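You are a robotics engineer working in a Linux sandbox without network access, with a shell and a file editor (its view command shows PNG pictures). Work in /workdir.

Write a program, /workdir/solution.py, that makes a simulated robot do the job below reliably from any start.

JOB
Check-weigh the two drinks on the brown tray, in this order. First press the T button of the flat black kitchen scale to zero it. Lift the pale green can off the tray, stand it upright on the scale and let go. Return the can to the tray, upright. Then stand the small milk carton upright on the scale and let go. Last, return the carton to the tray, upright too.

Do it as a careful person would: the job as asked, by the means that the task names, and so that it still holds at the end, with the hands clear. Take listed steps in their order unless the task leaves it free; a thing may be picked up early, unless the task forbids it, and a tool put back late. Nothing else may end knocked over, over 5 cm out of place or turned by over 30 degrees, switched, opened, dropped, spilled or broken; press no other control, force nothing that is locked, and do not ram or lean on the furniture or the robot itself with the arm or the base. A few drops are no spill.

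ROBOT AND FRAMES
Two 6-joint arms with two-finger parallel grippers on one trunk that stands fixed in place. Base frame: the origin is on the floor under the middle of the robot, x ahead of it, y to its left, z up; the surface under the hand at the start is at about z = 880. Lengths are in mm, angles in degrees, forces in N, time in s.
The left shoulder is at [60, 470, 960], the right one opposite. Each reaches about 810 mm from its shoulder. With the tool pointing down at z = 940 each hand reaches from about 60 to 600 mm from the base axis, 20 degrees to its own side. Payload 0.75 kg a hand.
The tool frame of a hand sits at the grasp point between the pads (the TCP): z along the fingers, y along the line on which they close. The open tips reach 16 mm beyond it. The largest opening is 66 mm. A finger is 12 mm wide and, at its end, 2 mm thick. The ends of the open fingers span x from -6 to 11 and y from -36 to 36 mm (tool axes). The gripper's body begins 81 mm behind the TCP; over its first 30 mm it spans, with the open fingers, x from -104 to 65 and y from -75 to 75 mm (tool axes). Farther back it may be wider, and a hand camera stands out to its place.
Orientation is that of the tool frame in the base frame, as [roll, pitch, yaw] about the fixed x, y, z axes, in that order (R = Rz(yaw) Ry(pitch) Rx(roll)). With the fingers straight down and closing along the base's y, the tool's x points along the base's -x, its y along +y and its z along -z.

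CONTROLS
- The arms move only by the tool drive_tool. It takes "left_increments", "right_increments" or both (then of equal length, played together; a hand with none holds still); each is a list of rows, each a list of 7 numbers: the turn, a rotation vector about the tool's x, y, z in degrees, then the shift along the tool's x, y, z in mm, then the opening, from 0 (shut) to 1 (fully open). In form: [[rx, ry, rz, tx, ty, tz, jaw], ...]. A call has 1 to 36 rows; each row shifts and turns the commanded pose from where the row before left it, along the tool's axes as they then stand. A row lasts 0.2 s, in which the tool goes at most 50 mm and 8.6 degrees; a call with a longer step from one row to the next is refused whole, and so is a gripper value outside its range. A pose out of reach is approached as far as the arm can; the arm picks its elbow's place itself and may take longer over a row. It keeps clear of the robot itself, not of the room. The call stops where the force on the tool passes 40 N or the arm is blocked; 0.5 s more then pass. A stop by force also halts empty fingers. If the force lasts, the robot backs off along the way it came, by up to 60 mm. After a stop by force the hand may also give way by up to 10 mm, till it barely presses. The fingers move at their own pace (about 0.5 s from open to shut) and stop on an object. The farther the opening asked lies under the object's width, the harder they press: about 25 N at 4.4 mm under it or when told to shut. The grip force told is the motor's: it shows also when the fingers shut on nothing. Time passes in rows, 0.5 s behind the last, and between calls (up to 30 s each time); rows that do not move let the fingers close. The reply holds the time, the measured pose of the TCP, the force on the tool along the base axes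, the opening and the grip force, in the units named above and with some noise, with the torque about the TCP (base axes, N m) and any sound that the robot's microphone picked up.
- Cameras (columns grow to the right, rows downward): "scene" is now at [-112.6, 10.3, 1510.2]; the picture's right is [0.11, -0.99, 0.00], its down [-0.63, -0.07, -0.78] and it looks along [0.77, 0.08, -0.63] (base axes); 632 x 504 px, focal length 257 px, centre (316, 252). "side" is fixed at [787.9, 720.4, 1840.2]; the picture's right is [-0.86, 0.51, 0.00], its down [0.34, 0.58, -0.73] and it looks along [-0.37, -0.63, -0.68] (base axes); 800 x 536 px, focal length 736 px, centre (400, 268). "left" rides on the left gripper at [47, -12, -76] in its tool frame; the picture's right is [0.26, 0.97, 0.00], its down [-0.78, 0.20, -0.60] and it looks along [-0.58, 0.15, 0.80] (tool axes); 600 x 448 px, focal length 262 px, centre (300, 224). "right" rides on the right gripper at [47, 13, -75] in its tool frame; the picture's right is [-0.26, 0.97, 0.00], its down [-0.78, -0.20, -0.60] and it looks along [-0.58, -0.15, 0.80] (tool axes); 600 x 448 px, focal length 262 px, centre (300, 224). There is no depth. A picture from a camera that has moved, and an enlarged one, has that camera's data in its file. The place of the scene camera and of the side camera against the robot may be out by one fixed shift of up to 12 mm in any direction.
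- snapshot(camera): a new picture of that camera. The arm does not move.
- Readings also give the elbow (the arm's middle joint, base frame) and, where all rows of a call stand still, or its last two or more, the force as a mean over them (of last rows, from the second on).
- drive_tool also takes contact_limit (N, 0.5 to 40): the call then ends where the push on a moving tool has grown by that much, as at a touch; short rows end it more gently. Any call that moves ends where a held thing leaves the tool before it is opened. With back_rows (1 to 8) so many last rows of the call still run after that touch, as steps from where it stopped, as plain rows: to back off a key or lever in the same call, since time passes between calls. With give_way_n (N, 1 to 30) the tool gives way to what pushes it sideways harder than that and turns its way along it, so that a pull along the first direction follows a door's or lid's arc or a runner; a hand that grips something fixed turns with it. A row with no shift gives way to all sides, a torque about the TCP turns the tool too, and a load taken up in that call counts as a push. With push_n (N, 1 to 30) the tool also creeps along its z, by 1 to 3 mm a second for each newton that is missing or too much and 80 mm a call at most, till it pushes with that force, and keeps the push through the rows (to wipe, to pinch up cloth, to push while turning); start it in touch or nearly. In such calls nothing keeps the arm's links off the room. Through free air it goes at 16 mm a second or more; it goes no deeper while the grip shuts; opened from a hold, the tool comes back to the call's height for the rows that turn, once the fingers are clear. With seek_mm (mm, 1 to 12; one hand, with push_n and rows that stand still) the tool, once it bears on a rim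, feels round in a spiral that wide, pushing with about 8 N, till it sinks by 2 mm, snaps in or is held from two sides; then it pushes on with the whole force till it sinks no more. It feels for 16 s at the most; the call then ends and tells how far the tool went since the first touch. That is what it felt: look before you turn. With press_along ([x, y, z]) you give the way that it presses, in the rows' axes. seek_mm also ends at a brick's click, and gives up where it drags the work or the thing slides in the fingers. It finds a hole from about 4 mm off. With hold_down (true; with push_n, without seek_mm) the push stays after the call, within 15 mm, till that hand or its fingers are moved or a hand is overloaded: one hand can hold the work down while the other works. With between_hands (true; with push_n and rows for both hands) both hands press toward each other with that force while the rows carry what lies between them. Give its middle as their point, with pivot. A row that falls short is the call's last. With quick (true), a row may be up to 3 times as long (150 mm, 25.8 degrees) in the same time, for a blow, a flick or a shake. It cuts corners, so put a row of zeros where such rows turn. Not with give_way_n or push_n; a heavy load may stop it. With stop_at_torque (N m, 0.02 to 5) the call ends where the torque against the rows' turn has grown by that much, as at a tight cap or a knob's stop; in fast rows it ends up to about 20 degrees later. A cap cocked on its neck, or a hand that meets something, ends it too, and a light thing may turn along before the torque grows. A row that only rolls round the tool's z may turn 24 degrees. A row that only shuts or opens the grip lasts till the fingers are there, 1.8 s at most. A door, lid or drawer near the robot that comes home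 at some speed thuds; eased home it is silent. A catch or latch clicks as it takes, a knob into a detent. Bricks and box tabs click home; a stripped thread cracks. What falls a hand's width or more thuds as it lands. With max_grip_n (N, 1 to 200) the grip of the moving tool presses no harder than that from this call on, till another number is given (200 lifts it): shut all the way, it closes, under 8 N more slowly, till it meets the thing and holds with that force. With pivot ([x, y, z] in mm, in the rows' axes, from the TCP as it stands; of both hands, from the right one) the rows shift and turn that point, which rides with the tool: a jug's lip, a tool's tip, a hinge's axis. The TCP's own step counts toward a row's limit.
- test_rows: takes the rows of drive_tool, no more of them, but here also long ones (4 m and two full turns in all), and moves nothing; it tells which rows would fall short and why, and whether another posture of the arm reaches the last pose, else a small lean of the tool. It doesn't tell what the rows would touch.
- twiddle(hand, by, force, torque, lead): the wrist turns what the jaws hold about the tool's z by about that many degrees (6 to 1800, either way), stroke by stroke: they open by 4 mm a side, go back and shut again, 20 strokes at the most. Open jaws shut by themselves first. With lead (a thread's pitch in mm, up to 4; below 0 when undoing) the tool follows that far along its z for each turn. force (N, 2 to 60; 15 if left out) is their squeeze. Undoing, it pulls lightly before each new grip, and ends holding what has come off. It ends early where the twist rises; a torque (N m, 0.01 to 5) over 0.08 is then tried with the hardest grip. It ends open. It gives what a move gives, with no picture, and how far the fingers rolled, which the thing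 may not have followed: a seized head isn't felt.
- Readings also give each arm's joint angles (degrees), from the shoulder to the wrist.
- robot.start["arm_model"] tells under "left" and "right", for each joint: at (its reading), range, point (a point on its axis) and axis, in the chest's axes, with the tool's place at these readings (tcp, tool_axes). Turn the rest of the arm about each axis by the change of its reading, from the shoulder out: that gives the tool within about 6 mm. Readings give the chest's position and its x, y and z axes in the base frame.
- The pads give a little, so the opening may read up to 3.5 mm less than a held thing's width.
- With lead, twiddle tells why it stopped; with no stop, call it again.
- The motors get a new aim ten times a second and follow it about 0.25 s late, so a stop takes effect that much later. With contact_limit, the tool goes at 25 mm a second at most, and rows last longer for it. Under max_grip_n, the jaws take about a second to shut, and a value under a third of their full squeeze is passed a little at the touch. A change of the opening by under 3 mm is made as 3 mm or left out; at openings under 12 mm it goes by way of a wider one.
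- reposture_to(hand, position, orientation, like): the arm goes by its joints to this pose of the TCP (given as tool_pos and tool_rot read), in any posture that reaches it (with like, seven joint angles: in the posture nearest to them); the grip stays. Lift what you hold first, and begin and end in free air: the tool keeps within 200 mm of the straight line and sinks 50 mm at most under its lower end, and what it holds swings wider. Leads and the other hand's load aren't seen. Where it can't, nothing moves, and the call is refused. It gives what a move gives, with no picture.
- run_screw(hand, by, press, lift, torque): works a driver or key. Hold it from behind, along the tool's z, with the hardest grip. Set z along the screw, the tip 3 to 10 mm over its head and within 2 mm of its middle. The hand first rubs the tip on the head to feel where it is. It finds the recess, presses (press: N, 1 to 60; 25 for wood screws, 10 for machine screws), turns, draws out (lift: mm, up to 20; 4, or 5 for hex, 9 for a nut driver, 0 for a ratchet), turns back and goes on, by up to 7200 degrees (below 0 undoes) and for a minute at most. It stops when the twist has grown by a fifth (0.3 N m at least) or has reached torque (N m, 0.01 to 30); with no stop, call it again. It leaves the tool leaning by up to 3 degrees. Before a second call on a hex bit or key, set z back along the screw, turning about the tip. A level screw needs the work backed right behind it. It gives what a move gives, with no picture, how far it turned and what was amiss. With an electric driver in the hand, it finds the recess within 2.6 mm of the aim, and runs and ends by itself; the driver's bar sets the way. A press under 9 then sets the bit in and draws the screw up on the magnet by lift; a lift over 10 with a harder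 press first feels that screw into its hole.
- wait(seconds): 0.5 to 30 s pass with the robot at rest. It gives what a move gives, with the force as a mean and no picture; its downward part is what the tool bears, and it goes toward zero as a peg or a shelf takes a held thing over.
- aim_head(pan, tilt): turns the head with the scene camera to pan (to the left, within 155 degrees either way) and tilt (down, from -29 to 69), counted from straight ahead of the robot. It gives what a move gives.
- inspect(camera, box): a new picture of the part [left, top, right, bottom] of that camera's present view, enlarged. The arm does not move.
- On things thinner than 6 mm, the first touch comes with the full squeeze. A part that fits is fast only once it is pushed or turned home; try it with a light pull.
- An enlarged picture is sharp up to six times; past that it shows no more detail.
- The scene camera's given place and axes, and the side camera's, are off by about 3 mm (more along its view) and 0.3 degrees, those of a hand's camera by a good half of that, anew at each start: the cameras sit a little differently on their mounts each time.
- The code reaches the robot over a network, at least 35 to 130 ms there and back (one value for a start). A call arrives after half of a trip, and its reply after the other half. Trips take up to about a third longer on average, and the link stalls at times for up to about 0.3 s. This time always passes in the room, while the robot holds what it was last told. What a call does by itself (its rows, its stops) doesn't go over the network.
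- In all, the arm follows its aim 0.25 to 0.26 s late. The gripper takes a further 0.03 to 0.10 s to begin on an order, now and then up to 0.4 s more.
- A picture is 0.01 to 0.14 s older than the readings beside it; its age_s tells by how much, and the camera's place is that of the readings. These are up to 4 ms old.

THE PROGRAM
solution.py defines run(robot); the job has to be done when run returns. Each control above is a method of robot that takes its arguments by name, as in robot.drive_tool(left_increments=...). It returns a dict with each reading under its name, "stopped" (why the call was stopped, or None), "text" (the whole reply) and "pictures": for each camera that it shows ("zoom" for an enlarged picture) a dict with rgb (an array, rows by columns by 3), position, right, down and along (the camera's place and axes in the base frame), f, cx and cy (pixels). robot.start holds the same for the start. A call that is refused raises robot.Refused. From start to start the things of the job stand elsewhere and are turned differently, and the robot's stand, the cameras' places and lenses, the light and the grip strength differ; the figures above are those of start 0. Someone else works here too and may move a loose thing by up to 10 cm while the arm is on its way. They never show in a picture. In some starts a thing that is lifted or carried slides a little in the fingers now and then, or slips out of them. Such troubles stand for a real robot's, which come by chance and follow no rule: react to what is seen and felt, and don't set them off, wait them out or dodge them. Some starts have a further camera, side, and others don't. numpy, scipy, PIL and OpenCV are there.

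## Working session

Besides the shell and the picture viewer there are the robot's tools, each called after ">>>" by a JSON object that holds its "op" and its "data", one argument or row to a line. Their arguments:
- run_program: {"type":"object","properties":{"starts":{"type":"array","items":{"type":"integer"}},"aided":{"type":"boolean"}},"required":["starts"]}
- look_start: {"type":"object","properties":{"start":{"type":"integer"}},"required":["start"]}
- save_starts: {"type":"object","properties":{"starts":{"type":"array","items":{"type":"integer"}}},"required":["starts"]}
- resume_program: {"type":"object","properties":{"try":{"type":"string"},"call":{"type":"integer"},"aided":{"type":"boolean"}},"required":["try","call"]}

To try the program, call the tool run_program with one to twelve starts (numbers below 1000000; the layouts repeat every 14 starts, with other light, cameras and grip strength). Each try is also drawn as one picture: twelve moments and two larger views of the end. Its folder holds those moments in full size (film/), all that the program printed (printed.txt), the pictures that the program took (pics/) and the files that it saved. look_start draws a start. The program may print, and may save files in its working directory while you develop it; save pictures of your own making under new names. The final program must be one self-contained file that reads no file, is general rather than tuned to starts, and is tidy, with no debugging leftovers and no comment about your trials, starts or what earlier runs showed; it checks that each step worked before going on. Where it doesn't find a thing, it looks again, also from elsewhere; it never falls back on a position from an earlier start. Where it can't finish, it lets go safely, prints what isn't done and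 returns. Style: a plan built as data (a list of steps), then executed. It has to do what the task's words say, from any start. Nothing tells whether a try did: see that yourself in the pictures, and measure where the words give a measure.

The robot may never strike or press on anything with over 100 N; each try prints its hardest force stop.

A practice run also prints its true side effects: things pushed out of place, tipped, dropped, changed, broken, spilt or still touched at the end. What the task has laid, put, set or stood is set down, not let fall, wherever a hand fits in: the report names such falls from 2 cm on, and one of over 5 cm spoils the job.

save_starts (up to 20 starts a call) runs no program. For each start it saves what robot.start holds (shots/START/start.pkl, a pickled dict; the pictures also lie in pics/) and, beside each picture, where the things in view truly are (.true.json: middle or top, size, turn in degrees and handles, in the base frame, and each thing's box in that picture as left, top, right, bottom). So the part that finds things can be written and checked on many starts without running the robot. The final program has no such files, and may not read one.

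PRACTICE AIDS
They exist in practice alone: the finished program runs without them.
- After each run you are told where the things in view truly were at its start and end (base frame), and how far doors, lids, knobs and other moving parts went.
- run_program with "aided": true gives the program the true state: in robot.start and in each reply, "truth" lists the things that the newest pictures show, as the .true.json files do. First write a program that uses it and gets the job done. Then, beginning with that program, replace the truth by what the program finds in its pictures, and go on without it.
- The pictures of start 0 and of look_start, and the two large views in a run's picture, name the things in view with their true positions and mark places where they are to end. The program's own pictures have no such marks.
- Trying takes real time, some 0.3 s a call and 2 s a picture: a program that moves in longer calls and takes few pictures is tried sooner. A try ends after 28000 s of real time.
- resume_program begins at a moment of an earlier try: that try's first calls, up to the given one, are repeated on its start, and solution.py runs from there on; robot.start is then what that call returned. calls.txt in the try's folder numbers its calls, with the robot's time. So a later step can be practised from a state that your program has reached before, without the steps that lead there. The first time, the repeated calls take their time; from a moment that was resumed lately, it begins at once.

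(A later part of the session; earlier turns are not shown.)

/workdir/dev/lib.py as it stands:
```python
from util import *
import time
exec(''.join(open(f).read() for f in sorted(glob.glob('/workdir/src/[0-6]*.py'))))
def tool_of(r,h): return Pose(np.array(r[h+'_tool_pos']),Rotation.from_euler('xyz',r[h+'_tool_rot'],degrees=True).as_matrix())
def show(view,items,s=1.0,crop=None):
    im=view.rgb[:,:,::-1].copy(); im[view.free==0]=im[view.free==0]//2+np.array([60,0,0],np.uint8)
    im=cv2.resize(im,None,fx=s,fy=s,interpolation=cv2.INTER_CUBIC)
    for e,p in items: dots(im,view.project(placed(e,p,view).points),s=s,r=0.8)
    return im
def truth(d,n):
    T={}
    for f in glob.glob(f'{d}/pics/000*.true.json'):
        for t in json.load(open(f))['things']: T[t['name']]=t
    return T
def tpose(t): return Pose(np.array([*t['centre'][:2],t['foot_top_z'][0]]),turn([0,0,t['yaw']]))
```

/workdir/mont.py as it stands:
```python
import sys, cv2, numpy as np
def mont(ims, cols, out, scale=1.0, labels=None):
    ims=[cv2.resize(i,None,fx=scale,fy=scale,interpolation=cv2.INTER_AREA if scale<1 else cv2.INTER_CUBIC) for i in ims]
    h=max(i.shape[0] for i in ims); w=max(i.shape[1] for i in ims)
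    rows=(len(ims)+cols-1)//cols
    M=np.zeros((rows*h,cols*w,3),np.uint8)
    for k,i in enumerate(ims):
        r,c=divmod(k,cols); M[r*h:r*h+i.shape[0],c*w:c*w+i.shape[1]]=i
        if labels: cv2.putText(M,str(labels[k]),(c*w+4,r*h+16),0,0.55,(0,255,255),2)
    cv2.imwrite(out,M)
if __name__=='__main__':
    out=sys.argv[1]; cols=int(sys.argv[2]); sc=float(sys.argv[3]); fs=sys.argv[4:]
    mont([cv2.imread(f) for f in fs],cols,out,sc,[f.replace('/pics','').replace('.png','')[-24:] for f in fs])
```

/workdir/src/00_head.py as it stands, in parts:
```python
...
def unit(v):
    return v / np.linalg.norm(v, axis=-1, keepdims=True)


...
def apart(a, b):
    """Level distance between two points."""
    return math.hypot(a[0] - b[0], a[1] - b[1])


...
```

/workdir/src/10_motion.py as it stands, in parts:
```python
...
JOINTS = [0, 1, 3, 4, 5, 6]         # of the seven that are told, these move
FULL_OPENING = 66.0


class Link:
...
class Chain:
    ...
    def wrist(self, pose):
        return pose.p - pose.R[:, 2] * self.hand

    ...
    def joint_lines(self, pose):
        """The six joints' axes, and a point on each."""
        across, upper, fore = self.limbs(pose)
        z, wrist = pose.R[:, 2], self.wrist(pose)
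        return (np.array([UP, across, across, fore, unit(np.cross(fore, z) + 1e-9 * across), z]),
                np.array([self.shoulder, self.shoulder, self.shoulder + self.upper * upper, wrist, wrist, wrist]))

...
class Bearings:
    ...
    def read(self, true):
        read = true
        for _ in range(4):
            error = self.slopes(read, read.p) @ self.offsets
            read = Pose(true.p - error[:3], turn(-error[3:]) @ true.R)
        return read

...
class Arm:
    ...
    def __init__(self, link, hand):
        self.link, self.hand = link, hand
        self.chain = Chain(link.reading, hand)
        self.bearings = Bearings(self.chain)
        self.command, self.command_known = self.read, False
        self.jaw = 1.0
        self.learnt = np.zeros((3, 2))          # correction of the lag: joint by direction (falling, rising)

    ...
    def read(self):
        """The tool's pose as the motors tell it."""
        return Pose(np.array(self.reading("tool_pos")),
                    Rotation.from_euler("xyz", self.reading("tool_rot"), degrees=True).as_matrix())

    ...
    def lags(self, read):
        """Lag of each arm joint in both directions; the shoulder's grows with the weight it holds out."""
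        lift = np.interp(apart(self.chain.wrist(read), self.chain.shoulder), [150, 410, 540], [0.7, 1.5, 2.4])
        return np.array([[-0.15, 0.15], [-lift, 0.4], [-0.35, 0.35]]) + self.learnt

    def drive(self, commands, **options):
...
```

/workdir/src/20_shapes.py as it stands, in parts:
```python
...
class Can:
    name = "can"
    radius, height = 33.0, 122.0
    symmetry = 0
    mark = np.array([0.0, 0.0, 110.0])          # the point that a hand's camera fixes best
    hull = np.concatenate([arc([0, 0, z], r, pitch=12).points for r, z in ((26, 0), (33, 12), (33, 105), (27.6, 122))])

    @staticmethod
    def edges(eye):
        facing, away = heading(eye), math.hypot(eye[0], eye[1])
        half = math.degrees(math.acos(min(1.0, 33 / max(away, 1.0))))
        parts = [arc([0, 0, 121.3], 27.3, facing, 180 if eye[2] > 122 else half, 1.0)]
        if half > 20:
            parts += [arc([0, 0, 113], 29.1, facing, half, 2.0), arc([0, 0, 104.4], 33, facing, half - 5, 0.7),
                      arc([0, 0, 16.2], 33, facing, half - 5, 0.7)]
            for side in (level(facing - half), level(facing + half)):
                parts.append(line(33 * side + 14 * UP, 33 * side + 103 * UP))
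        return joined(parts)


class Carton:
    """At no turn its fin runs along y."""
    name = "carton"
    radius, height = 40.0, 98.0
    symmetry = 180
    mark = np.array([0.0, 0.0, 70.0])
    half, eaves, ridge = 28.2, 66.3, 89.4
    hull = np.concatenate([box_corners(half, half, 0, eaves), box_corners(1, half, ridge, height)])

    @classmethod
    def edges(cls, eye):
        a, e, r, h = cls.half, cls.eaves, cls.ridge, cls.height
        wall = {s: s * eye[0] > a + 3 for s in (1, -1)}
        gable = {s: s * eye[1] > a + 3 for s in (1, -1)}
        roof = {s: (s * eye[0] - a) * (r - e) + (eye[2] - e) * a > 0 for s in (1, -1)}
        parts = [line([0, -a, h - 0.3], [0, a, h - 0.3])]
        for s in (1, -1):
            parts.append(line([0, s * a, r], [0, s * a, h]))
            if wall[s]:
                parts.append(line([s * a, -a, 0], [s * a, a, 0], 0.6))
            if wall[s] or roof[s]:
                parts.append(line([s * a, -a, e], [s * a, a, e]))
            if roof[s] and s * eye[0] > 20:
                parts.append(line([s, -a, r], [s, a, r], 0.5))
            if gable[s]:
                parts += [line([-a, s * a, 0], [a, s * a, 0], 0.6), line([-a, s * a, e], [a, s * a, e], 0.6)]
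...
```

```bash
cd /workdir; ls runs; ls runs/014_start78 runs/014_start78/pics | head -80; cat runs/014_start78/trace.txt | grep -v follow | cut -c1-260; cat dev/util.py
```

```text
002_start0
003_start0
004_start0
005_start0
005_start1
006_start0
007_start0
008_start0
009_start28
009_start29
009_start30
009_start31
009_start32
009_start33
009_start34
009_start35
009_start36
009_start37
009_start38
009_start39
010_start42
010_start44
010_start45
010_start48
010_start53
011_start42
011_start45
011_start48
011_start53
012_start56
013_start57
013_start58
013_start59
013_start60
013_start62
013_start63
013_start65
013_start69
014_start71
014_start72
014_start75
014_start78
014_start79
014_start80
014_start81
014_start82
runs/014_start78:
calls.txt
film
film.png
pics
printed.txt
solution.py
trace.txt

runs/014_start78/pics:
000_left.json
000_left.png
000_right.json
000_right.png
000_scene.json
000_scene.png
000_side.json
000_side.png
010_scene.json
010_scene.png
011_zoom.json
011_zoom.png
012_zoom.json
012_zoom.png
013_zoom.json
013_zoom.png
014_zoom.json
014_zoom.png
017_left.json
017_left.png
019_left.json
019_left.png
022_left.json
022_left.png
027_zoom.json
027_zoom.png
028_zoom.json
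028_zoom.png
031_right.json
031_right.png
033_right.json
033_right.png
036_right.json
036_right.png
041_zoom.json
041_zoom.png
042_zoom.json
042_zoom.png
044_right.json
044_right.png
047_right.json
047_right.png
049_right.json
049_right.png
062_zoom.json
062_zoom.png
063_zoom.json
063_zoom.png
065_left.json
065_left.png
068_left.json
068_left.png
074_zoom.json
074_zoom.png
075_zoom.json
075_zoom.png
076_zoom.json
076_zoom.png
077_zoom.json
077_zoom.png
078_zoom.json
078_zoom.png
079_zoom.json
079_zoom.png
080_zoom.json
080_zoom.png
082_zoom.json
082_zoom.png
084_scene.json
084_scene.png
   12 #12 survey tray [484. 181.] -0 0.63/1.00 | scale [ 441. -108.] -117 0.73/1.00 | carton [487. 263.] 0 0.64/1.00 true [480. 250. 884.] yaw -90 tilt 0 | can [487. 129.] -0 0.66/1.00 true [480. 120. 884.] yaw -90 tilt 0
   12 #12 PRINT Done: find the tray, the scale and the drinks.
   20 #14   sight left carton 0.57 0.82 vs exp [ 0.2 -1.6 -1. ] yaw -2.3 ('off', array([ 0.9, -0.3, -0.2, -1.5, -0.8, -2.6, -0.3,  3.8,  1.3]))
   23 #16   sight left carton 0.67 0.90 vs exp [ 0.7 -2.6  2.5] yaw 1.4 ('off', array([ 1.1, -0.2, -0.1, -2.9, -1.4, -2.4, -1.1,  9.4, -0.6]))
   27 #18   sight left carton 0.64 0.85 vs exp [ 1.  -5.3 -4.8] yaw -0.6 ('off', array([ 1.3, -0.2, -0.1, -3.2, -1.6, -2.6, -1.4, 11.1,  0.9]))
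   34 #23 survey tray [484. 181.] -0 0.64/1.00 | scale [ 441. -108.] -117 0.73/1.00 | carton [487. 263.] 0 0.64/1.00 true [480. 250. 884.] yaw -90 tilt 0 | can [487. 129.] -0 0.66/1.00 true [480. 120. 884.] yaw -90 tilt 0
   34 #23 PRINT Done: take bearings with the left hand.
   38 #25   sight right scale 0.76 0.69 vs exp [ 1.3 -0.5 -0.5] yaw -116.1 ('off', array([ 0.2, -0.5, -0.3,  1.3, -2.2,  0.8, -5.2,  1.2,  1.8]))
   41 #27   sight right scale 0.70 1.00 vs exp [-0.6  0.7  1.6] yaw -116.2 ('off', array([ 0.1, -0.3, -0.2,  1. , -3.3,  1. , -8.7, -0.9,  0.2]))
   46 #29   sight right scale 0.78 0.63 vs exp [ 1.9 -1.6 -0.1] yaw -116.5 ('off', array([  0.1,  -0.2,  -0.2,   0.9,  -3.5,   1.1, -10.9,  -0.8,   0.5]))
   52 #34 survey tray [484. 181.] -0 0.64/1.00 | scale [ 441. -108.] -117 0.73/1.00 | carton [487. 263.] 0 0.64/1.00 true [480. 250. 884.] yaw -90 tilt 0 | can [487. 129.] -0 0.66/1.00 true [480. 120. 884.] yaw -90 tilt 0
   52 #34 PRINT Done: take bearings with the right hand.
   56 #36   sight right scale 0.73 0.75 vs exp [ 0.8 -0.  -0.3] yaw -116.5 
   58 #38   sight right scale 0.72 0.55 vs exp [-0.5 -0.6  0.4] yaw -116.2 
   60 #40   sight right scale 0.69 0.40 vs exp [ 1.1  1.2 -0.9] yaw -116.2 
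   64 #42     sink z 921.1 f 6.8
   66 #43    !! drive_tool heard: click
   66 #43     sink z 919.4 f 8.6
   67 #44     sink z 918.8 f 13.4
   78 #51 survey tray [484. 181.] -0 0.64/1.00 | scale [ 441. -108.] -117 0.73/1.00 | carton [487. 263.] 0 0.64/1.00 true [480. 250. 884.] yaw -90 tilt 0 | can [487. 129.] -0 0.66/1.00 true [480. 120. 884.] yaw -90 tilt 0
   78 #51 PRINT Done: press the T button.
   78 #51 take can left az -1 55
   83 #53   sight left can 0.64 0.85 vs exp [2.8 1.5 2. ] yaw -0.1 
   85 #55     low can 0.20 0.69 [492.4 129.9 899.3]
   85 #55   sight FAIL can 0.20 0.69 true [430. 181. 884.] yaw -91 tilt 0
   85 #55 PRINT Trying again: the left hand does not see the can where it was.
   94 #61     low carton 0.40 1.00 [486.  262.3 884. ]
   94 #61     low carton 0.40 1.00 [486.  262.3 884. ]
   94 #61     low carton 0.40 1.00 [486.  262.3 884. ]
   94 #61     low carton 0.22 1.00 [ 419.5 -169.3  898. ]
   94 #61     low carton 0.22 1.00 [ 419.5 -169.3  898. ]
   94 #61     low carton 0.22 1.00 [ 419.5 -169.3  898. ]
   94 #62     low carton 0.23 1.00 [398.6  20.2 880. ]
   94 #62     low carton 0.23 1.00 [398.6  20.2 880. ]
   94 #62     low carton 0.23 1.00 [398.6  20.2 880. ]
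   94 #63     low carton 0.29 1.00 [ 678.5 -143.5  880. ]
   94 #63     low carton 0.29 1.00 [ 678.5 -143.5  880. ]
   94 #63     low carton 0.29 1.00 [ 678.5 -143.5  880. ]
   94 #64     low carton 0.20 1.00 [ 430.3 -176.9  880. ]
   94 #64     low carton 0.20 1.00 [ 430.3 -176.9  880. ]
   94 #64     low carton 0.20 1.00 [ 430.3 -176.9  880. ]
   94 #65     low carton 0.37 1.00 [ 672.4 -199.8  880. ]
   94 #65     low carton 0.37 1.00 [ 672.4 -199.8  880. ]
   94 #65     low carton 0.37 1.00 [ 672.4 -199.8  880. ]
   94 #66     low carton 0.39 1.00 [447.1 189.4 880. ]
   94 #66     low carton 0.39 1.00 [447.1 189.4 880. ]
   94 #66     low carton 0.39 1.00 [447.1 189.4 880. ]
   94 #67     low carton 0.39 1.00 [490.6 264.6 880. ]
   94 #67     low carton 0.39 1.00 [490.6 264.6 880. ]
   94 #67     low carton 0.39 1.00 [490.6 264.6 880. ]
  100 #71     low carton 0.40 1.00 [483.8 261.  884. ]
  100 #71     low carton 0.40 1.00 [483.8 261.  884. ]
  100 #71     low carton 0.40 1.00 [483.8 261.  884. ]
  100 #71     low carton 0.25 1.00 [ 335.4 -127.2  898. ]
  100 #71     low carton 0.25 1.00 [ 335.4 -127.2  898. ]
  100 #71     low carton 0.25 1.00 [ 335.4 -127.2  898. ]
  100 #72     low carton 0.28 1.00 [396.7  21.6 880. ]
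  100 #72     low carton 0.28 1.00 [396.7  21.6 880. ]
  100 #72     low carton 0.28 1.00 [396.7  21.6 880. ]
  100 #73     low carton 0.27 1.00 [ 673.5 -144.1  880. ]
  100 #73     low carton 0.27 1.00 [ 673.5 -144.1  880. ]
  100 #73     low carton 0.27 1.00 [ 673.5 -144.1  880. ]
  100 #74     low carton 0.22 1.00 [ 430.7 -177.1  880. ]
  100 #74     low carton 0.22 1.00 [ 430.7 -177.1  880. ]
  100 #74     low carton 0.22 1.00 [ 430.7 -177.1  880. ]
  100 #75     low carton 0.36 1.00 [ 667.9 -200.9  880. ]
  100 #75     low carton 0.36 1.00 [ 667.9 -200.9  880. ]
  100 #75     low carton 0.36 1.00 [ 667.9 -200.9  880. ]
  100 #76     low carton 0.38 1.00 [433.8 185.9 880. ]
  100 #76     low carton 0.38 1.00 [433.8 185.9 880. ]
  100 #76     low carton 0.38 1.00 [433.8 185.9 880. ]
  100 #77     low carton 0.40 1.00 [488.1 262.8 880. ]
  100 #77     low carton 0.40 1.00 [488.1 262.8 880. ]
  100 #77     low carton 0.40 1.00 [488.1 262.8 880. ]
  106 #81     low carton 0.30 1.00 [445.2 191.9 884. ]
  106 #81     low carton 0.30 1.00 [445.2 191.9 884. ]
  106 #81     low carton 0.30 1.00 [445.2 191.9 884. ]
  106 #81     low carton 0.22 1.00 [ 421.  -171.5  898. ]
  106 #81     low carton 0.22 1.00 [ 421.  -171.5  898. ]
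  106 #81     low carton 0.22 1.00 [ 421.  -171.5  898. ]
  106 #82     low carton 0.22 1.00 [396.5  18.8 880. ]
  106 #82     low carton 0.22 1.00 [396.5  18.8 880. ]
  106 #82     low carton 0.22 1.00 [396.5  18.8 880. ]
  106 #83     low carton 0.28 1.00 [ 713.3 -149.   880. ]
  106 #83     low carton 0.28 1.00 [ 713.3 -149.   880. ]
  106 #83     low carton 0.28 1.00 [ 713.3 -149.   880. ]
  106 #84     low carton 0.21 1.00 [ 436.9 -181.   880. ]
  106 #84     low carton 0.21 1.00 [ 436.9 -181.   880. ]
  106 #84     low carton 0.21 1.00 [ 436.9 -181.   880. ]
  106 #85     low carton 0.37 1.00 [ 678.9 -199.6  880. ]
  106 #85     low carton 0.37 1.00 [ 678.9 -199.6  880. ]
  106 #85     low carton 0.37 1.00 [ 678.9 -199.6  880. ]
  106 #86     low carton 0.31 1.00 [446.6 195.2 880. ]
  106 #86     low carton 0.31 1.00 [446.6 195.2 880. ]
  106 #86     low carton 0.31 1.00 [446.6 195.2 880. ]
  106 #87     low carton 0.29 1.00 [500.8 215.3 880. ]
  106 #87     low carton 0.29 1.00 [500.8 215.3 880. ]
  106 #87     low carton 0.29 1.00 [500.8 215.3 880. ]
  115 #89 PRINT Stopped: the carton cannot be found standing upright. Not done: stand the can on the scale and let go; return the can to the tray; stand the carton on the scale and let go; return the carton to the tray; check that both drinks stand on the tray
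import json, cv2, numpy as np, pickle, sys, math, glob, os
sys.path.insert(0,'/workdir'); sys.path.insert(0,'/workdir/dev')
from mont import mont
np.set_printoptions(precision=2, suppress=True, linewidth=200)
def load(f):
    d=json.load(open(f.replace('.png','.json')))
    for k in ('position','right','down','along'): d[k]=np.array(d[k],float)
    d['rgb']=cv2.imread(f)[:,:,::-1].copy(); return d
def proj(pic,P):
    d=np.asarray(P,float)-pic['position']; z=d@pic['along']
    return np.stack([pic['cx']+pic['f']*(d@pic['right'])/z,pic['cy']+pic['f']*(d@pic['down'])/z],-1)
def circ(c,r,n=72):
    a=np.linspace(0,2*np.pi,n); return np.asarray(c,float)+r*np.stack([np.cos(a),np.sin(a),0*a],1)
def draw(im,uv,col=(0,255,0),s=1):
    cv2.polylines(im,[np.round((np.asarray(uv)*s-0.5)*16).astype(np.int32)],False,col,1,cv2.LINE_AA,4)
def dots(im,uv,col=(0,255,0),s=1,r=1):
    for p in np.atleast_2d(uv): cv2.circle(im,tuple(np.round((p*s-0.5)*16).astype(int)),int(r*16),col,-1,cv2.LINE_AA,4)
```

```bash
cd /workdir; cat mont.py; python3 mont.py v/a.png 2 0.8 runs/014_start78/pics/062_zoom.png runs/014_start78/pics/074_zoom.png runs/014_start78/pics/065_left.png runs/014_start78/pics/068_left.png; cat runs/014_start78/printed.txt; sed -n 50,60p runs/014_start78/calls.txt | cut -c1-200
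```

```text
import sys, cv2, numpy as np
def mont(ims, cols, out, scale=1.0, labels=None):
    ims=[cv2.resize(i,None,fx=scale,fy=scale,interpolation=cv2.INTER_AREA if scale<1 else cv2.INTER_CUBIC) for i in ims]
    h=max(i.shape[0] for i in ims); w=max(i.shape[1] for i in ims)
    rows=(len(ims)+cols-1)//cols
    M=np.zeros((rows*h,cols*w,3),np.uint8)
    for k,i in enumerate(ims):
        r,c=divmod(k,cols); M[r*h:r*h+i.shape[0],c*w:c*w+i.shape[1]]=i
        if labels: cv2.putText(M,str(labels[k]),(c*w+4,r*h+16),0,0.55,(0,255,255),2)
    cv2.imwrite(out,M)
if __name__=='__main__':
    out=sys.argv[1]; cols=int(sys.argv[2]); sc=float(sys.argv[3]); fs=sys.argv[4:]
    mont([cv2.imread(f) for f in fs],cols,out,sc,[f.replace('/pics','').replace('.png','')[-24:] for f in fs])
Trying again: the left hand does not see the can where it was.
Stopped: the carton cannot be found standing upright. Not done: stand the can on the scale and let go; return the can to the tray; stand the carton on the scale and let go; return the carton to the tray; check that both drinks stand on the tray.
50 78.2 s inspect
51 78.3 s inspect
52 82.9 s drive_tool
53 82.9 s snapshot
54 85.4 s drive_tool
55 85.4 s snapshot
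56 86.9 s drive_tool
57 88.5 s drive_tool
58 92.2 s drive_tool
59 93.6 s drive_tool
60 93.7 s inspect
```

View /workdir/v/a.png

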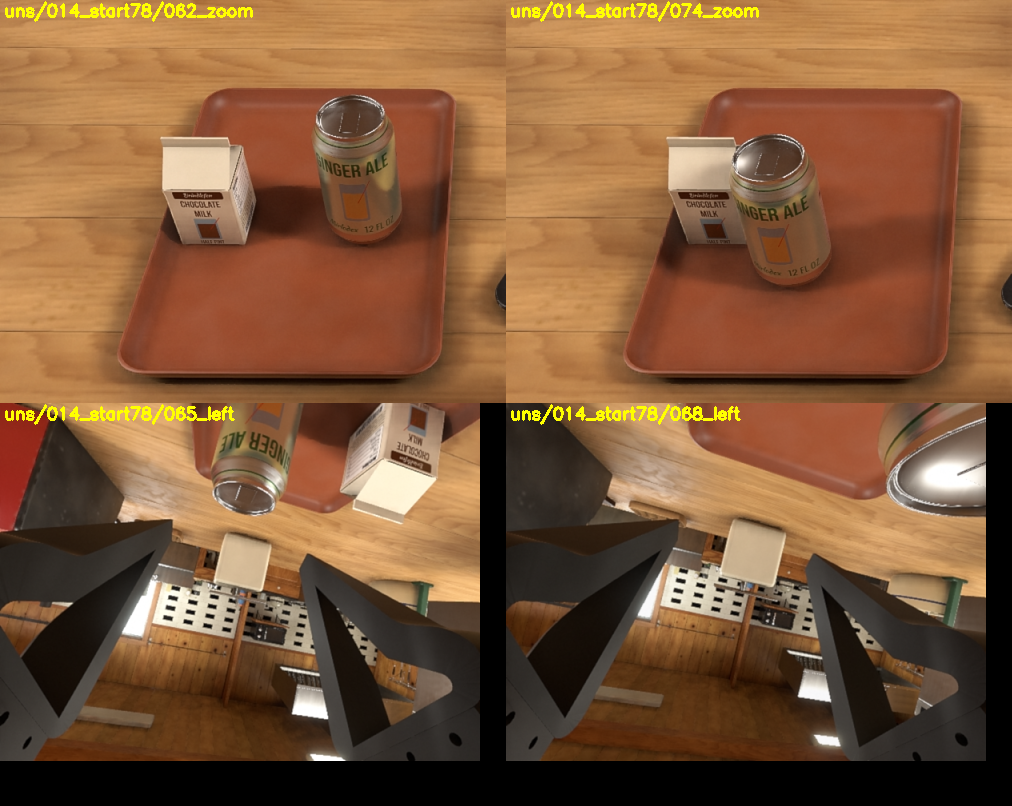

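```bash
cd /workdir; python3 dev/summ.py runs/014_* | cut -c1-170; grep -h -A4 -B3 "heard: click" runs/014_start7[25]/trace.txt | cut -c1-200
```

```text
014_start71   301 #168 {'carton': 0.6, 'scale': 0.73, 'can': 0.58} clicks 1 
   can l-0/55 w58.5 at[-0.2  0.2  2.7] carried z918 tilt1 -> w58.5 touch -0/6
   can l-63/55 w58.5 at[ 0.1 -0.2  0. ] carried z918 tilt0 -> w58.5 touch +1/6
   carton l1/48 w56.8 at[ 1.  -0.  -0.4] carried z909 tilt2 -> w56.8 touch +0/7
   carton l-50/48 w56.8 at[1.  0.8 6.5] carried z929 tilt1 -> w56.8 touch -7/8
014_start72   298 #164 {'carton': 0.6, 'scale': 0.73, 'can': 0.59} clicks 1 
   can r66/74 w57.8 at[0.4 1.2 4.7] carried z921 tilt1 -> w57.8 touch -2/6
   can r57/55 w58.5 at[-0.  -0.2  0.4] carried z920 tilt0 -> w58.5 touch -3/4
   carton l1/62 w56.6 at[ 1.6 -0.7  2.7] carried z911 tilt1 -> w56.6 touch -2/7
   carton l-47/62 w56.6 at[-0.8  1.7 -2.3] carried z918 tilt2 -> w56.6 touch +3/3
014_start75   309 #166 {'carton': 0.59, 'scale': 0.69, 'can': 0.62} clicks 1 
   can r52/55 w58.1 at[-0.3  0.4 -2.2] carried z912 tilt0 -> w58.1 touch +4/5
   can r80/55 w58.9 at[0.9 1.3 1.3] carried z919 tilt1 -> w58.9 touch -3/7
   carton l0/48 w56.9 at[ 0.4 -2.1  0.2] carried z909 tilt2 -> w56.9 touch +3/6
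   carton l-60/48 w56.9 at[1.  0.3 1.4] carried z923 tilt2 -> w56.9 touch -3/5
014_start78   115 #89  {'carton': 0.57, 'scale': 0.69, 'can': 0.64} clicks 1 
   can l-1/55
      ***    85 #55   sight FAIL can 0.20 0.69 true [430. 181. 884.] yaw -91 tilt 0
      ***    85 #55 PRINT Trying again: the left hand does not see the can where it was.
      ***   115 #89 PRINT Stopped: the carton cannot be found standing upright. Not done: stand the can on the scale and let go; return the can to the tray; stand the car
014_start79   355 #205 {'carton': 0.61, 'scale': 0.72, 'can': 0.65} clicks 1 
      ***    60 #40   sight FAIL scale 0.30 0.25 true [ 454. -269.  880.] yaw -19 tilt 0
      ***    60 #40 PRINT Trying again: the right hand does not see the scale where it was.
   can r48/48 w59.4 at[ 0.7 -0.3  3.1] carried z917 tilt1 -> w59.4 touch -2/6
   can r2/48 w58.5 at[-1.8  1.7 -0.5] carried z916 tilt1 -> w58.5 touch -3/5
   carton l1/48 w56.8 at[ 0.5 -0.8 -2.2] carried z916 tilt0 -> w56.8 touch +1/4
   carton r64/40 w56.8 at[-0.   2.1  1.6] carried z917 tilt0 -> w56.8 touch +1/5
   carton r15/40 w56.8 at[-0.9  1.6 -1.6] carried z909 tilt1 -> w56.8 touch +5/4
014_start80   296 #166 {'carton': 0.61, 'scale': 0.63, 'can': 0.62} clicks 1 
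   can l-1/48 w59.2 at[-0.7  0.7 -0.1] carried z918 tilt0 -> w59.2 touch +0/6
   can l-65/48 w59.0 at[0.3 0.1 0.2] carried z918 tilt0 -> w59.0 touch +2/4
   carton l1/48 w56.8 at[ 0.7 -0.  -0.3] carried z914 tilt0 -> w56.8 touch -0/3
   carton l-53/48 w57.0 at[1.9 0.1 7.1] carried z928 tilt1 -> w57.0 touch -6/7
014_start81   302 #162 {'carton': 0.56, 'scale': 0.63, 'can': 0.57} clicks 1 
   can l-1/62 w57.7 at[-1.5  1.4 -0.3] carried z914 tilt0 -> w57.7 touch +3/3
   can r16/55 w58.9 at[ 1.2 -1.9  1. ] carried z916 tilt0 -> w58.9 touch +0/7
   carton l1/55 w56.8 at[0.4 2.2 0.9] carried z908 tilt1 -> w56.8 touch +6/4
   carton l-44/55 w56.8 at[-0.7 -0.1  8.3] carried z925 tilt4 -> w56.8 touch -0/4
014_start82   369 #198 {'carton': 0.55, 'scale': 0.73, 'can': 0.56} clicks 1 
   can l3/40 w60.5 at[1.  1.2 2.4] carried z918 tilt2 -> w59.2 touch -5/7
   can r42/62 w58.0 at[ 1.4 -0.2  5. ] carried z917 tilt2 -> w57.2 touch -9/9
   can r-4/55 w58.2 at[ 0.3 -0.1 -1.1] carried z919 tilt0 -> w58.2 touch -6/5
   carton l1/62 w56.8 at[-1.  -0.3 -0.8] carried z908 tilt1 -> w56.8 touch +3/6
   carton l-45/68 w56.8 at[0.7 1.4 1.7] carried z923 tilt1 -> w56.8 touch -0/5
   65 #42     sink z 926.3 f 4.0
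   67 #43     sink z 923.9 f 5.0
   68 #44     sink z 922.6 f 6.1
   70 #45    !! drive_tool heard: click
   70 #45     sink z 920.6 f 7.3
   73 #46      follow r J0.0 out 372 dq [  0.  -18.7  -0.6] err q [0.01, 0.29, 0.14] cmd [-0.07, -0.91, -0.33] err [-0.3 -0.7 -3.5] learnt [-0.4, -0.66]
   79 #51 survey tray [483. 166.] -0 0.64/1.00 | scale [ 477. -200.] 8 0.74/1.00 | carton [484. 248.] 1 0.64/1.00 true [480. 250. 884.] yaw -90 tilt 0 | can [485. 117.] -0 0.64/1.00 true [480. 120. 88
   79 #51 PRINT Done: press the T button.
--
   70 #43     sink z 924.0 f 3.3
   72 #44     sink z 921.8 f 4.3
   73 #45     sink z 921.1 f 6.4
   75 #46    !! drive_tool heard: click
   75 #46     sink z 919.6 f 8.1
   78 #47      follow r J0.0 out 354 dq [ -0.1 -19.2  -1. ] err q [-0.02, 0.45, 0.18] cmd [-0.09, -0.77, -0.43] err [ 0.1 -0.6 -5. ] learnt [-0.33, -0.65]
   84 #50      follow r J1.0 out 357 dq [ 0. -0. -0.] err q [0.04, 0.0, -0.03] cmd [-0.09, -0.96, -0.5] err [ 0.1 -0.4  0. ] learnt [-0.33, -0.65]
   87 #53 survey tray [481. 121.] 0 0.64/1.00 | scale [ 414. -145.] -179 0.73/1.00 | carton [483. 202.] 0 0.63/1.00 true [480. 200. 884.] yaw -90 tilt 0 | can [484.  70.] 0 0.63/1.00 true [480.  70. 8
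```

```bash
cd /workdir; awk '/take can/{c++} c==1' runs/014_start72/trace.txt | cut -c1-230 | head -40
```

```text
   79 #51 take can right az 66 74
   85 #53   sight right can 0.59 0.80 vs exp [-5.2 -3.8  3.9] yaw -0.2 
   88 #54      follow r J1.0 out 538 dq [1.1 7.8 5.5] err q [0.2, -0.05, 0.2] cmd [-0.01, -1.43, -0.26] err [-2.1  0.9 -1.4] learnt [-0.17, -0.65]
   88 #55   sight right can 0.71 0.42 vs exp [ 3.3  1.5 -1.2] yaw -0.4 ('off', array([ -0.9,   0.1,  -0.1,   1.2,  -2.1,   4.7, -11.9,  -3.9,   2.3]))
   90 #56      follow r J1.0 out 568 dq [  0.6   9.1 -15.6] err q [-0.06, 0.03, -0.08] cmd [-0.09, -1.41, -0.34] err [-0.  -0.1 -0. ] learnt [-0.17, -0.67]
   90 #57   sight right can 0.81 0.34 vs exp [0.2 0.1 0.1] yaw -0.4 
   90 #57   trim [-62.4   0.2 -18.1] [-0.2  0.  -0.2] [ 51.  50.   0.  42.  47.  24. -56.]
   93 #58      follow r J1.0 out 568 dq [0.1 2.6 7.6] err q [0.03, 0.2, 0.2] cmd [-0.07, -1.42, -0.31] err [-1.3  0.2 -4.7] learnt [-0.17, -0.83]
   96 #59   jaws right 0.5 9 -> 57.8 7.1 at [0.4 1.2 4.7] [-0.3  0.5 -0.1]
   99 #60      follow r J0.5 out 571 dq [-0.1 -0.9 -5.6] err q [-0.09, 0.37, 0.55] cmd [-0.08, -1.5, -0.39] err [ 0.6 -0.4 -7.4] learnt [-0.47, -0.83]
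  105 #61      follow r J0.5 out 393 dq [-31.9 -35.7  61.8] err q [0.11, 0.03, 0.3] cmd [-0.04, -1.18, -0.61] err [-0.2  0.1 -2.1] learnt [-0.5, -0.83]
  105 #63   glance False tray [483. 167.] -0 0.65/1.00 | scale [ 477. -200.] 8 0.73/0.46 | carton [485. 248.] 1 0.64/1.00 true [480. 250. 884.] yaw -90 tilt 0 | can [485. 117.] -0 0.81/0.34 true [ 476. -186.  921.] yaw -85 tilt 1
  105 #63 set down [ 475.9 -192.4  898. ] az 72 tcp z 991.4 width 57.8 [  19.   16.    0.  107.   95.   53. -125.]
  108 #64      follow r J0.5 out 393 dq [-0.1  1.6  0.6] err q [-0.13, -0.24, -0.16] cmd [-0.26, -0.43, -0.13] err [ 0.5 -1.1  1.5] learnt [-0.5, -0.64]
  109 #65     sink z 998.9 f 4.8
  111 #66     sink z 996.0 f 4.8
  112 #67     sink z 993.3 f 5.0
  114 #68     sink z 989.9 f 5.5
  116 #69     sink z 989.9 f 7.0
  117 #70     sink z 989.8 f 8.6
  118 #71      follow r J0.5 out 393 dq [-0. -0.  0.] err q [-0.03, 0.08, -0.19] cmd [-0.04, -1.1, -0.66] err [ 0.   0.1 -0.3] learnt [-0.5, -0.64]
  120 #72   jaws right 1.0 200 -> 65.7 0.1 
  123 #73      follow r J1.0 out 394 dq [-0.  -6.9 -5.2] err q [0.03, -0.12, -0.38] cmd [-0.04, -1.1, -0.66] err [0.9 0.2 2.8] learnt [-0.41, -0.64]
  126 #74      follow r J1.0 out 359 dq [ -8.2 -11.8  -5.6] err q [0.02, 0.06, -0.37] cmd [-0.04, -1.0, -0.51] err [ 0.9 -0.1  1.3] learnt [-0.45, -0.64]
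  132 #79     low can 0.31 1.00 [433.1 228.2 884. ]
  132 #79     low can 0.31 1.00 [433.1 228.2 884. ]
  132 #79     low can 0.31 1.00 [433.1 228.2 884. ]
  132 #79 survey tray [483. 166.] -0 0.65/1.00 | scale [ 477. -200.] 8 0.68/1.00 | carton [485. 248.] 1 0.64/1.00 true [480. 250. 884.] yaw -90 tilt 0 | can [ 481. -194.] 8 0.66/1.00 true [ 478. -187.  898.] yaw -84 tilt 0
  132 #79 PRINT Done: stand the can on the scale and let go.
```

```bash
cd /workdir; for s in 71 81; do awk '/take carton/{c++} c>=1' runs/014_start$s/trace.txt | grep -E "follow|take|jaws|set down" | sed 's/follow//; s/  */ /g' | cut -c1-190 | head -22; echo; done
```

```text
 183 #107 take carton left az 1 48
 190 #110 l J1.0 out 319 dq [-7.5 9.7 -1.9] err q [-0.11, -0.04, -0.36] cmd [0.06, -0.63, -0.61] err [1. 0.3 2.4] learnt [-0.17, -0.24]
 193 #112 l J1.0 out 343 dq [-3.3 6.6 -0.7] err q [0.01, -0.06, 0.2] cmd [0.11, -0.65, -0.47] err [-1.1 0.4 -1.2] learnt [-0.17, -0.19]
 196 #114 l J1.0 out 339 dq [-0.4 5.1 6.3] err q [0.08, -0.15, -0.05] cmd [0.1, -0.62, -0.55] err [-1. -0. 0.4] learnt [-0.17, -0.07]
 198 #115 jaws left 0.5 14 -> 56.8 12.7 at [ 1. -0. -0.4] [-0.1 0.2 -0. ]
 201 #116 l J0.5 out 342 dq [ 0.1 -3.3 -3.8] err q [-0.1, 0.78, 0.14] cmd [0.07, -0.56, -0.53] err [-0.2 0.4 -7.5] learnt [-0.65, -0.07]
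 211 #118 l J0.5 out 552 dq [ 28.6 40.6 -66.5] err q [0.17, 0.6, 0.47] cmd [0.11, -1.36, -0.58] err [ -2.5 0.6 -11.5] learnt [-0.65, -0.55]
 211 #120 set down [ 383.2 -162.8 898. ] az -51 tcp z 959.9 width 56.8 [ 67. 45. 0. 49. -14. 42. 24.]
 213 #121 l J0.5 out 552 dq [-0.2 -0.3 1.8] err q [0.09, 0.26, 0.06] cmd [-0.07, -3.05, -0.13] err [-0.7 1.6 -5. ] learnt [-0.86, -0.55]
 225 #129 l J0.5 out 549 dq [-0. 0. -0.] err q [0.01, -0.01, 0.02] cmd [0.01, -1.7, -0.8] err [-0.1 -0. 0. ] learnt [-0.86, -0.55]
 227 #130 jaws left 1.0 200 -> 66.1 0.0 
 230 #131 l J1.0 out 549 dq [ 0. -0.7 -11.6] err q [0.04, 0.35, -0.61] cmd [0.01, -1.7, -0.8] err [ 0.6 -0.9 0.1] learnt [-0.86, -0.82]
 233 #132 l J1.0 out 468 dq [ 2.8 -21.8 24.6] err q [0.17, -0.48, 0.38] cmd [0.01, -1.59, -0.56] err [-2.1 1.3 2. ] learnt [-0.48, -0.82]
 240 #137 take carton left az -50 48
 248 #140 l J1.0 out 525 dq [ -2.9 13.8 -15.1] err q [-0.11, -0.14, 0.13] cmd [-0.17, -1.36, -0.53] err [0.4 0.5 0.7] learnt [-0.07, -0.63]
 251 #142 l J1.0 out 554 dq [-0.9 8.8 -9.8] err q [-0.03, 0.18, 0.31] cmd [-0.13, -1.35, -0.58] err [ 0.5 0. -3.8] learnt [-0.07, -0.77]
 254 #144 l J1.0 out 552 dq [-0.1 -0.3 11.3] err q [-0.1, 0.13, 0.79] cmd [-0.11, -1.42, -0.71] err [-0. 1.3 -6.5] learnt [-0.07, -0.88]
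 257 #145 jaws left 0.5 14 -> 56.8 13.1 at [1. 0.8 6.5] [0.1 0.4 0.2]
 259 #146 l J0.5 out 555 dq [ 0.9 0.2 -5.8] err q [-0.16, -0.23, 0.71] cmd [-0.08, -1.47, -0.95] err [ 1. 1.8 -2. ] learnt [-0.07, -0.69]
 269 #148 l J0.5 out 343 dq [-28.4 -41.8 67. ] err q [-0.01, 0.11, -0.5] cmd [-0.01, -0.83, -1.19] err [ 1.4 -1.5 1.9] learnt [-0.07, -0.78]
 269 #150 set down [490. 241.3 884. ] az -4 tcp z 945.9 width 56.8 [ 39. 3. 0. 114. -50. 32. 75.]
 273 #151 l J0.5 out 343 dq [0. 2.7 3.1] err q [-0.0, -0.15, -0.42] cmd [-0.01, -0.38, -0.75] err [ 1.4 -1.3 3.7] learnt [-0.07, -0.66]

 186 #106 take carton left az 1 55
 194 #109 l J1.0 out 307 dq [-6.9 9.4 1.7] err q [0.42, -0.16, 0.16] cmd [0.14, -0.73, -0.32] err [-2.8 -1.3 -0.8] learnt [-0.18, -0.37]
 197 #111 l J1.0 out 324 dq [-4.7 5.3 -0.7] err q [0.2, 0.06, 0.23] cmd [-0.03, -0.69, -0.39] err [-1.6 0.8 -2.1] learnt [-0.18, -0.41]
 200 #113 l J1.0 out 323 dq [-0.5 6.5 5.4] err q [-0.12, -0.05, 0.03] cmd [-0.11, -0.71, -0.48] err [-0.4 2.2 -0.9] learnt [-0.18, -0.37]
 203 #114 jaws left 0.5 14 -> 56.8 12.8 at [0.4 2.2 0.9] [-0.4 0.4 -0.1]
 206 #115 l J0.5 out 328 dq [ 0.5 -3.4 -4.1] err q [0.19, 0.72, 0.6] cmd [-0.06, -0.7, -0.49] err [-2.9 -0.6 -9.7] learnt [-0.66, -0.37]
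 217 #117 l J0.5 out 554 dq [ 18.7 41.6 -69.2] err q [-0.09, 0.39, -0.01] cmd [-0.13, -1.51, -0.73] err [ 0.9 1.8 -6.1] learnt [-0.66, -0.69]
 217 #119 set down [ 468.2 -128.1 898. ] az -44 tcp z 958.7 width 56.8 [ 61. 46. 0. 51. -27. 31. 30.]
 219 #120 l J0.5 out 554 dq [0.1 0.2 1.9] err q [-0.07, 0.28, -0.3] cmd [0.07, -0.29, -0.14] err [ 0.8 0.3 -2. ] learnt [-0.66, -0.91]
 227 #125 l J0.5 out 552 dq [-0. -0. 0.] err q [-0.04, -0.14, 0.28] cmd [-0.07, -1.78, -0.6] err [0. 0.3 0.2] learnt [-0.66, -0.91]
 228 #126 jaws left 1.0 200 -> 66.1 0.1 
 232 #127 l J1.0 out 552 dq [ -0. -1.5 -10.2] err q [-0.01, -0.55, 0.76] cmd [-0.07, -1.78, -0.6] err [-1.4 0.7 1.4] learnt [-0.21, -0.91]
 235 #128 l J1.0 out 478 dq [ 2.7 -19.2 19.7] err q [0.0, 0.21, 0.59] cmd [-0.07, -1.35, -0.84] err [-0.6 0.2 -6.6] learnt [-0.38, -0.91]
 242 #133 take carton left az -44 55
 251 #136 l J1.0 out 524 dq [-3.2 11.7 -8.9] err q [0.16, -0.69, 0.63] cmd [0.12, -1.3, -1.07] err [-2.5 0.4 4.1] learnt [-0.29, 0.05]
 254 #138 l J1.0 out 555 dq [ -0.5 10. -12.3] err q [0.02, -0.05, -0.05] cmd [0.06, -1.12, -1.31] err [-1.1 -1. 0.9] learnt [-0.29, 0.09]
 260 #142 l J1.0 out 553 dq [-0. 0.8 10.4] err q [0.08, 0.86, -0.28] cmd [0.05, -1.1, -1.29] err [ 0.4 -0.6 -8.3] learnt [-0.29, -0.39]
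 262 #143 jaws left 0.5 14 -> 56.8 12.7 at [-0.7 -0.1 8.3] [-0.3 0.5 -0.1]
 265 #144 l J0.5 out 557 dq [ 0.7 -0.5 -4.3] err q [0.06, 0.39, 0.21] cmd [0.05, -1.34, -1.18] err [ 0.4 0.3 -5.6] learnt [-0.6, -0.39]
 276 #146 l J0.5 out 316 dq [-17.7 -45.8 73.1] err q [-0.0, -0.05, -1.0] cmd [0.03, -0.9, -1.27] err [ 2.8 -3.4 6.1] learnt [-0.6, -0.35]
 276 #148 set down [472. 242.6 884. ] az -5 tcp z 944.7 width 56.8 [ 44. 1. 0. 121. -76. 29. 96.]
 280 #149 l J0.5 out 316 dq [-0. 3.5 3.3] err q [0.09, -0.0, 0.83] cmd [0.03, 0.05, 0.32] err [-3.7 2.8 -5.4] learnt [-0.6, -0.35]
```

```bash
cd /workdir; cp -r src src_bak1; cat dev/t10.py; python3 - <<'E'
import re
def sub(f,a,b,n=1):
    s=open(f).read(); assert s.count(a)>=1,(f,a); open(f,'w').write(s.replace(a,b) if n==0 else s.replace(a,b,n))
f='src/20_shapes.py'
sub(f,'''    radius, height = 33.0, 122.0
    symmetry = 0
''','''    radius, height, weight = 33.0, 122.0, 0.15
    symmetry = 0
''')
sub(f,'''    @staticmethod
    def edges(eye):
        facing''','''    @classmethod
    def distance(cls, points):
        beside = np.linalg.norm(points[..., :2], axis=-1) - cls.radius
        return np.hypot(np.maximum(beside, 0), np.maximum(points[..., 2] - cls.height, 0))

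    @staticmethod
    def edges(eye):
        facing''')
sub(f,'''    radius, height = 40.0, 98.0
''','''    radius, height, weight = 40.0, 98.0, 2.4
''')
sub(f,'''    @classmethod
    def edges(cls, eye):
        a, e, r, h''','''    @classmethod
    def distance(cls, points):
        beyond = np.abs(points) - [cls.half, cls.half, cls.height]
        over_roof = (np.abs(points) - [cls.half, 0, cls.eaves]) @ unit(np.array([cls.height - cls.eaves, 0, cls.half]))
        return np.maximum(np.linalg.norm(np.maximum(beyond, 0), axis=-1), over_roof)

    @classmethod
    def edges(cls, eye):
        a, e, r, h''')
f='src/10_motion.py'
sub(f,'''        self.jaw = 1.0
''','''        self.jaw, self.load = 1.0, 0.0
''')
sub(f,'''        """Lag of each arm joint in both directions; the shoulder's grows with the weight it holds out."""
        lift = np.interp(apart(self.chain.wrist(read), self.chain.shoulder), [150, 410, 540], [0.7, 1.5, 2.4])
        return np.array([[-0.15, 0.15], [-lift, 0.4], [-0.35, 0.35]]) + self.learnt
''','''        """Lag of each arm joint in both directions; it grows with the weight that the joint holds out."""
        lift = np.interp(apart(self.chain.wrist(read), self.chain.shoulder), [150, 410, 540], [0.7, 1.5, 2.4])
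        sag = [[SOFTNESS * self.load * apart(read.p, point)] for point in self.chain.joint_lines(read)[1][1:3]]
        return np.array([[-0.15, 0.15], [-lift, 0.4], [-0.35, 0.35]]) - [[0], *sag] + self.learnt
''')
sub(f,'''FULL_OPENING = 66.0
''','''FULL_OPENING = 66.0
SOFTNESS = 0.0004                   # degrees that a joint gives for each N mm
''')
E
```

```text
from lib import *
N={Can:'empty soda can',Carton:'chocolate milk carton',Scale:'kitchen scale',Tray:'mess tray'}
class R0: pass
for s in range(14):
    r=R0(); r.start=pickle.load(open(f'shots/{s}/start.pkl','rb')); L=Link(r); arms={h:Arm(L,h) for h in ('left','right')}
    if s==0:
        for a in arms.values(): print(a.chain.arm_joints(a.read),a.reading('joint angles'),a.chain.wrist_angles(a.read),a.chain.arm_joints(a.chain.offset(a.read,[1,2,3]))-a.chain.arm_joints(a.read))
    T=truth(f'shots/{s}',0); P={k:tpose(T[n]) for k,n in N.items()}; P[Carton]=Pose(P[Carton].p,np.eye(3))
    out=f'{s}'
    for sh in (Can,Carton):
        t0=time.time(); pl=Planner(arms,P,sh); pts=list(pl.scale_points()); leg=pl.leg(P[sh],pts); rel=''
        if not leg: leg=pl.relay(P[sh],pts); rel='RELAY'
        if not leg: out+=' | none'; continue
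        g=leg.grip; e=leg.route[-1]
        out+=f' | {sh.name} {rel} {g.hand[0]} az {g.azimuth:.0f}->{e.azimuth:.0f} t{g.tilt} c{leg.cost:.0f} {((e.p-P[Scale].p)@P[Scale].R)[:2].round()}'
        if not rel:
            back=pl.leg(Pose(e.p,turn([0,0,e.azimuth-g.azimuth])@P[sh].R),list(pl.tray_points(P[sh].p)))
            out+=f' back {back.grip.hand[0]} t{back.grip.tilt} c{back.cost:.0f} {(back.route[-1].p-P[sh].p)[:2].round()}' if back else ' NOBACK'
        out+=f' {time.time()-t0:.1f}s'
    print(out)
```

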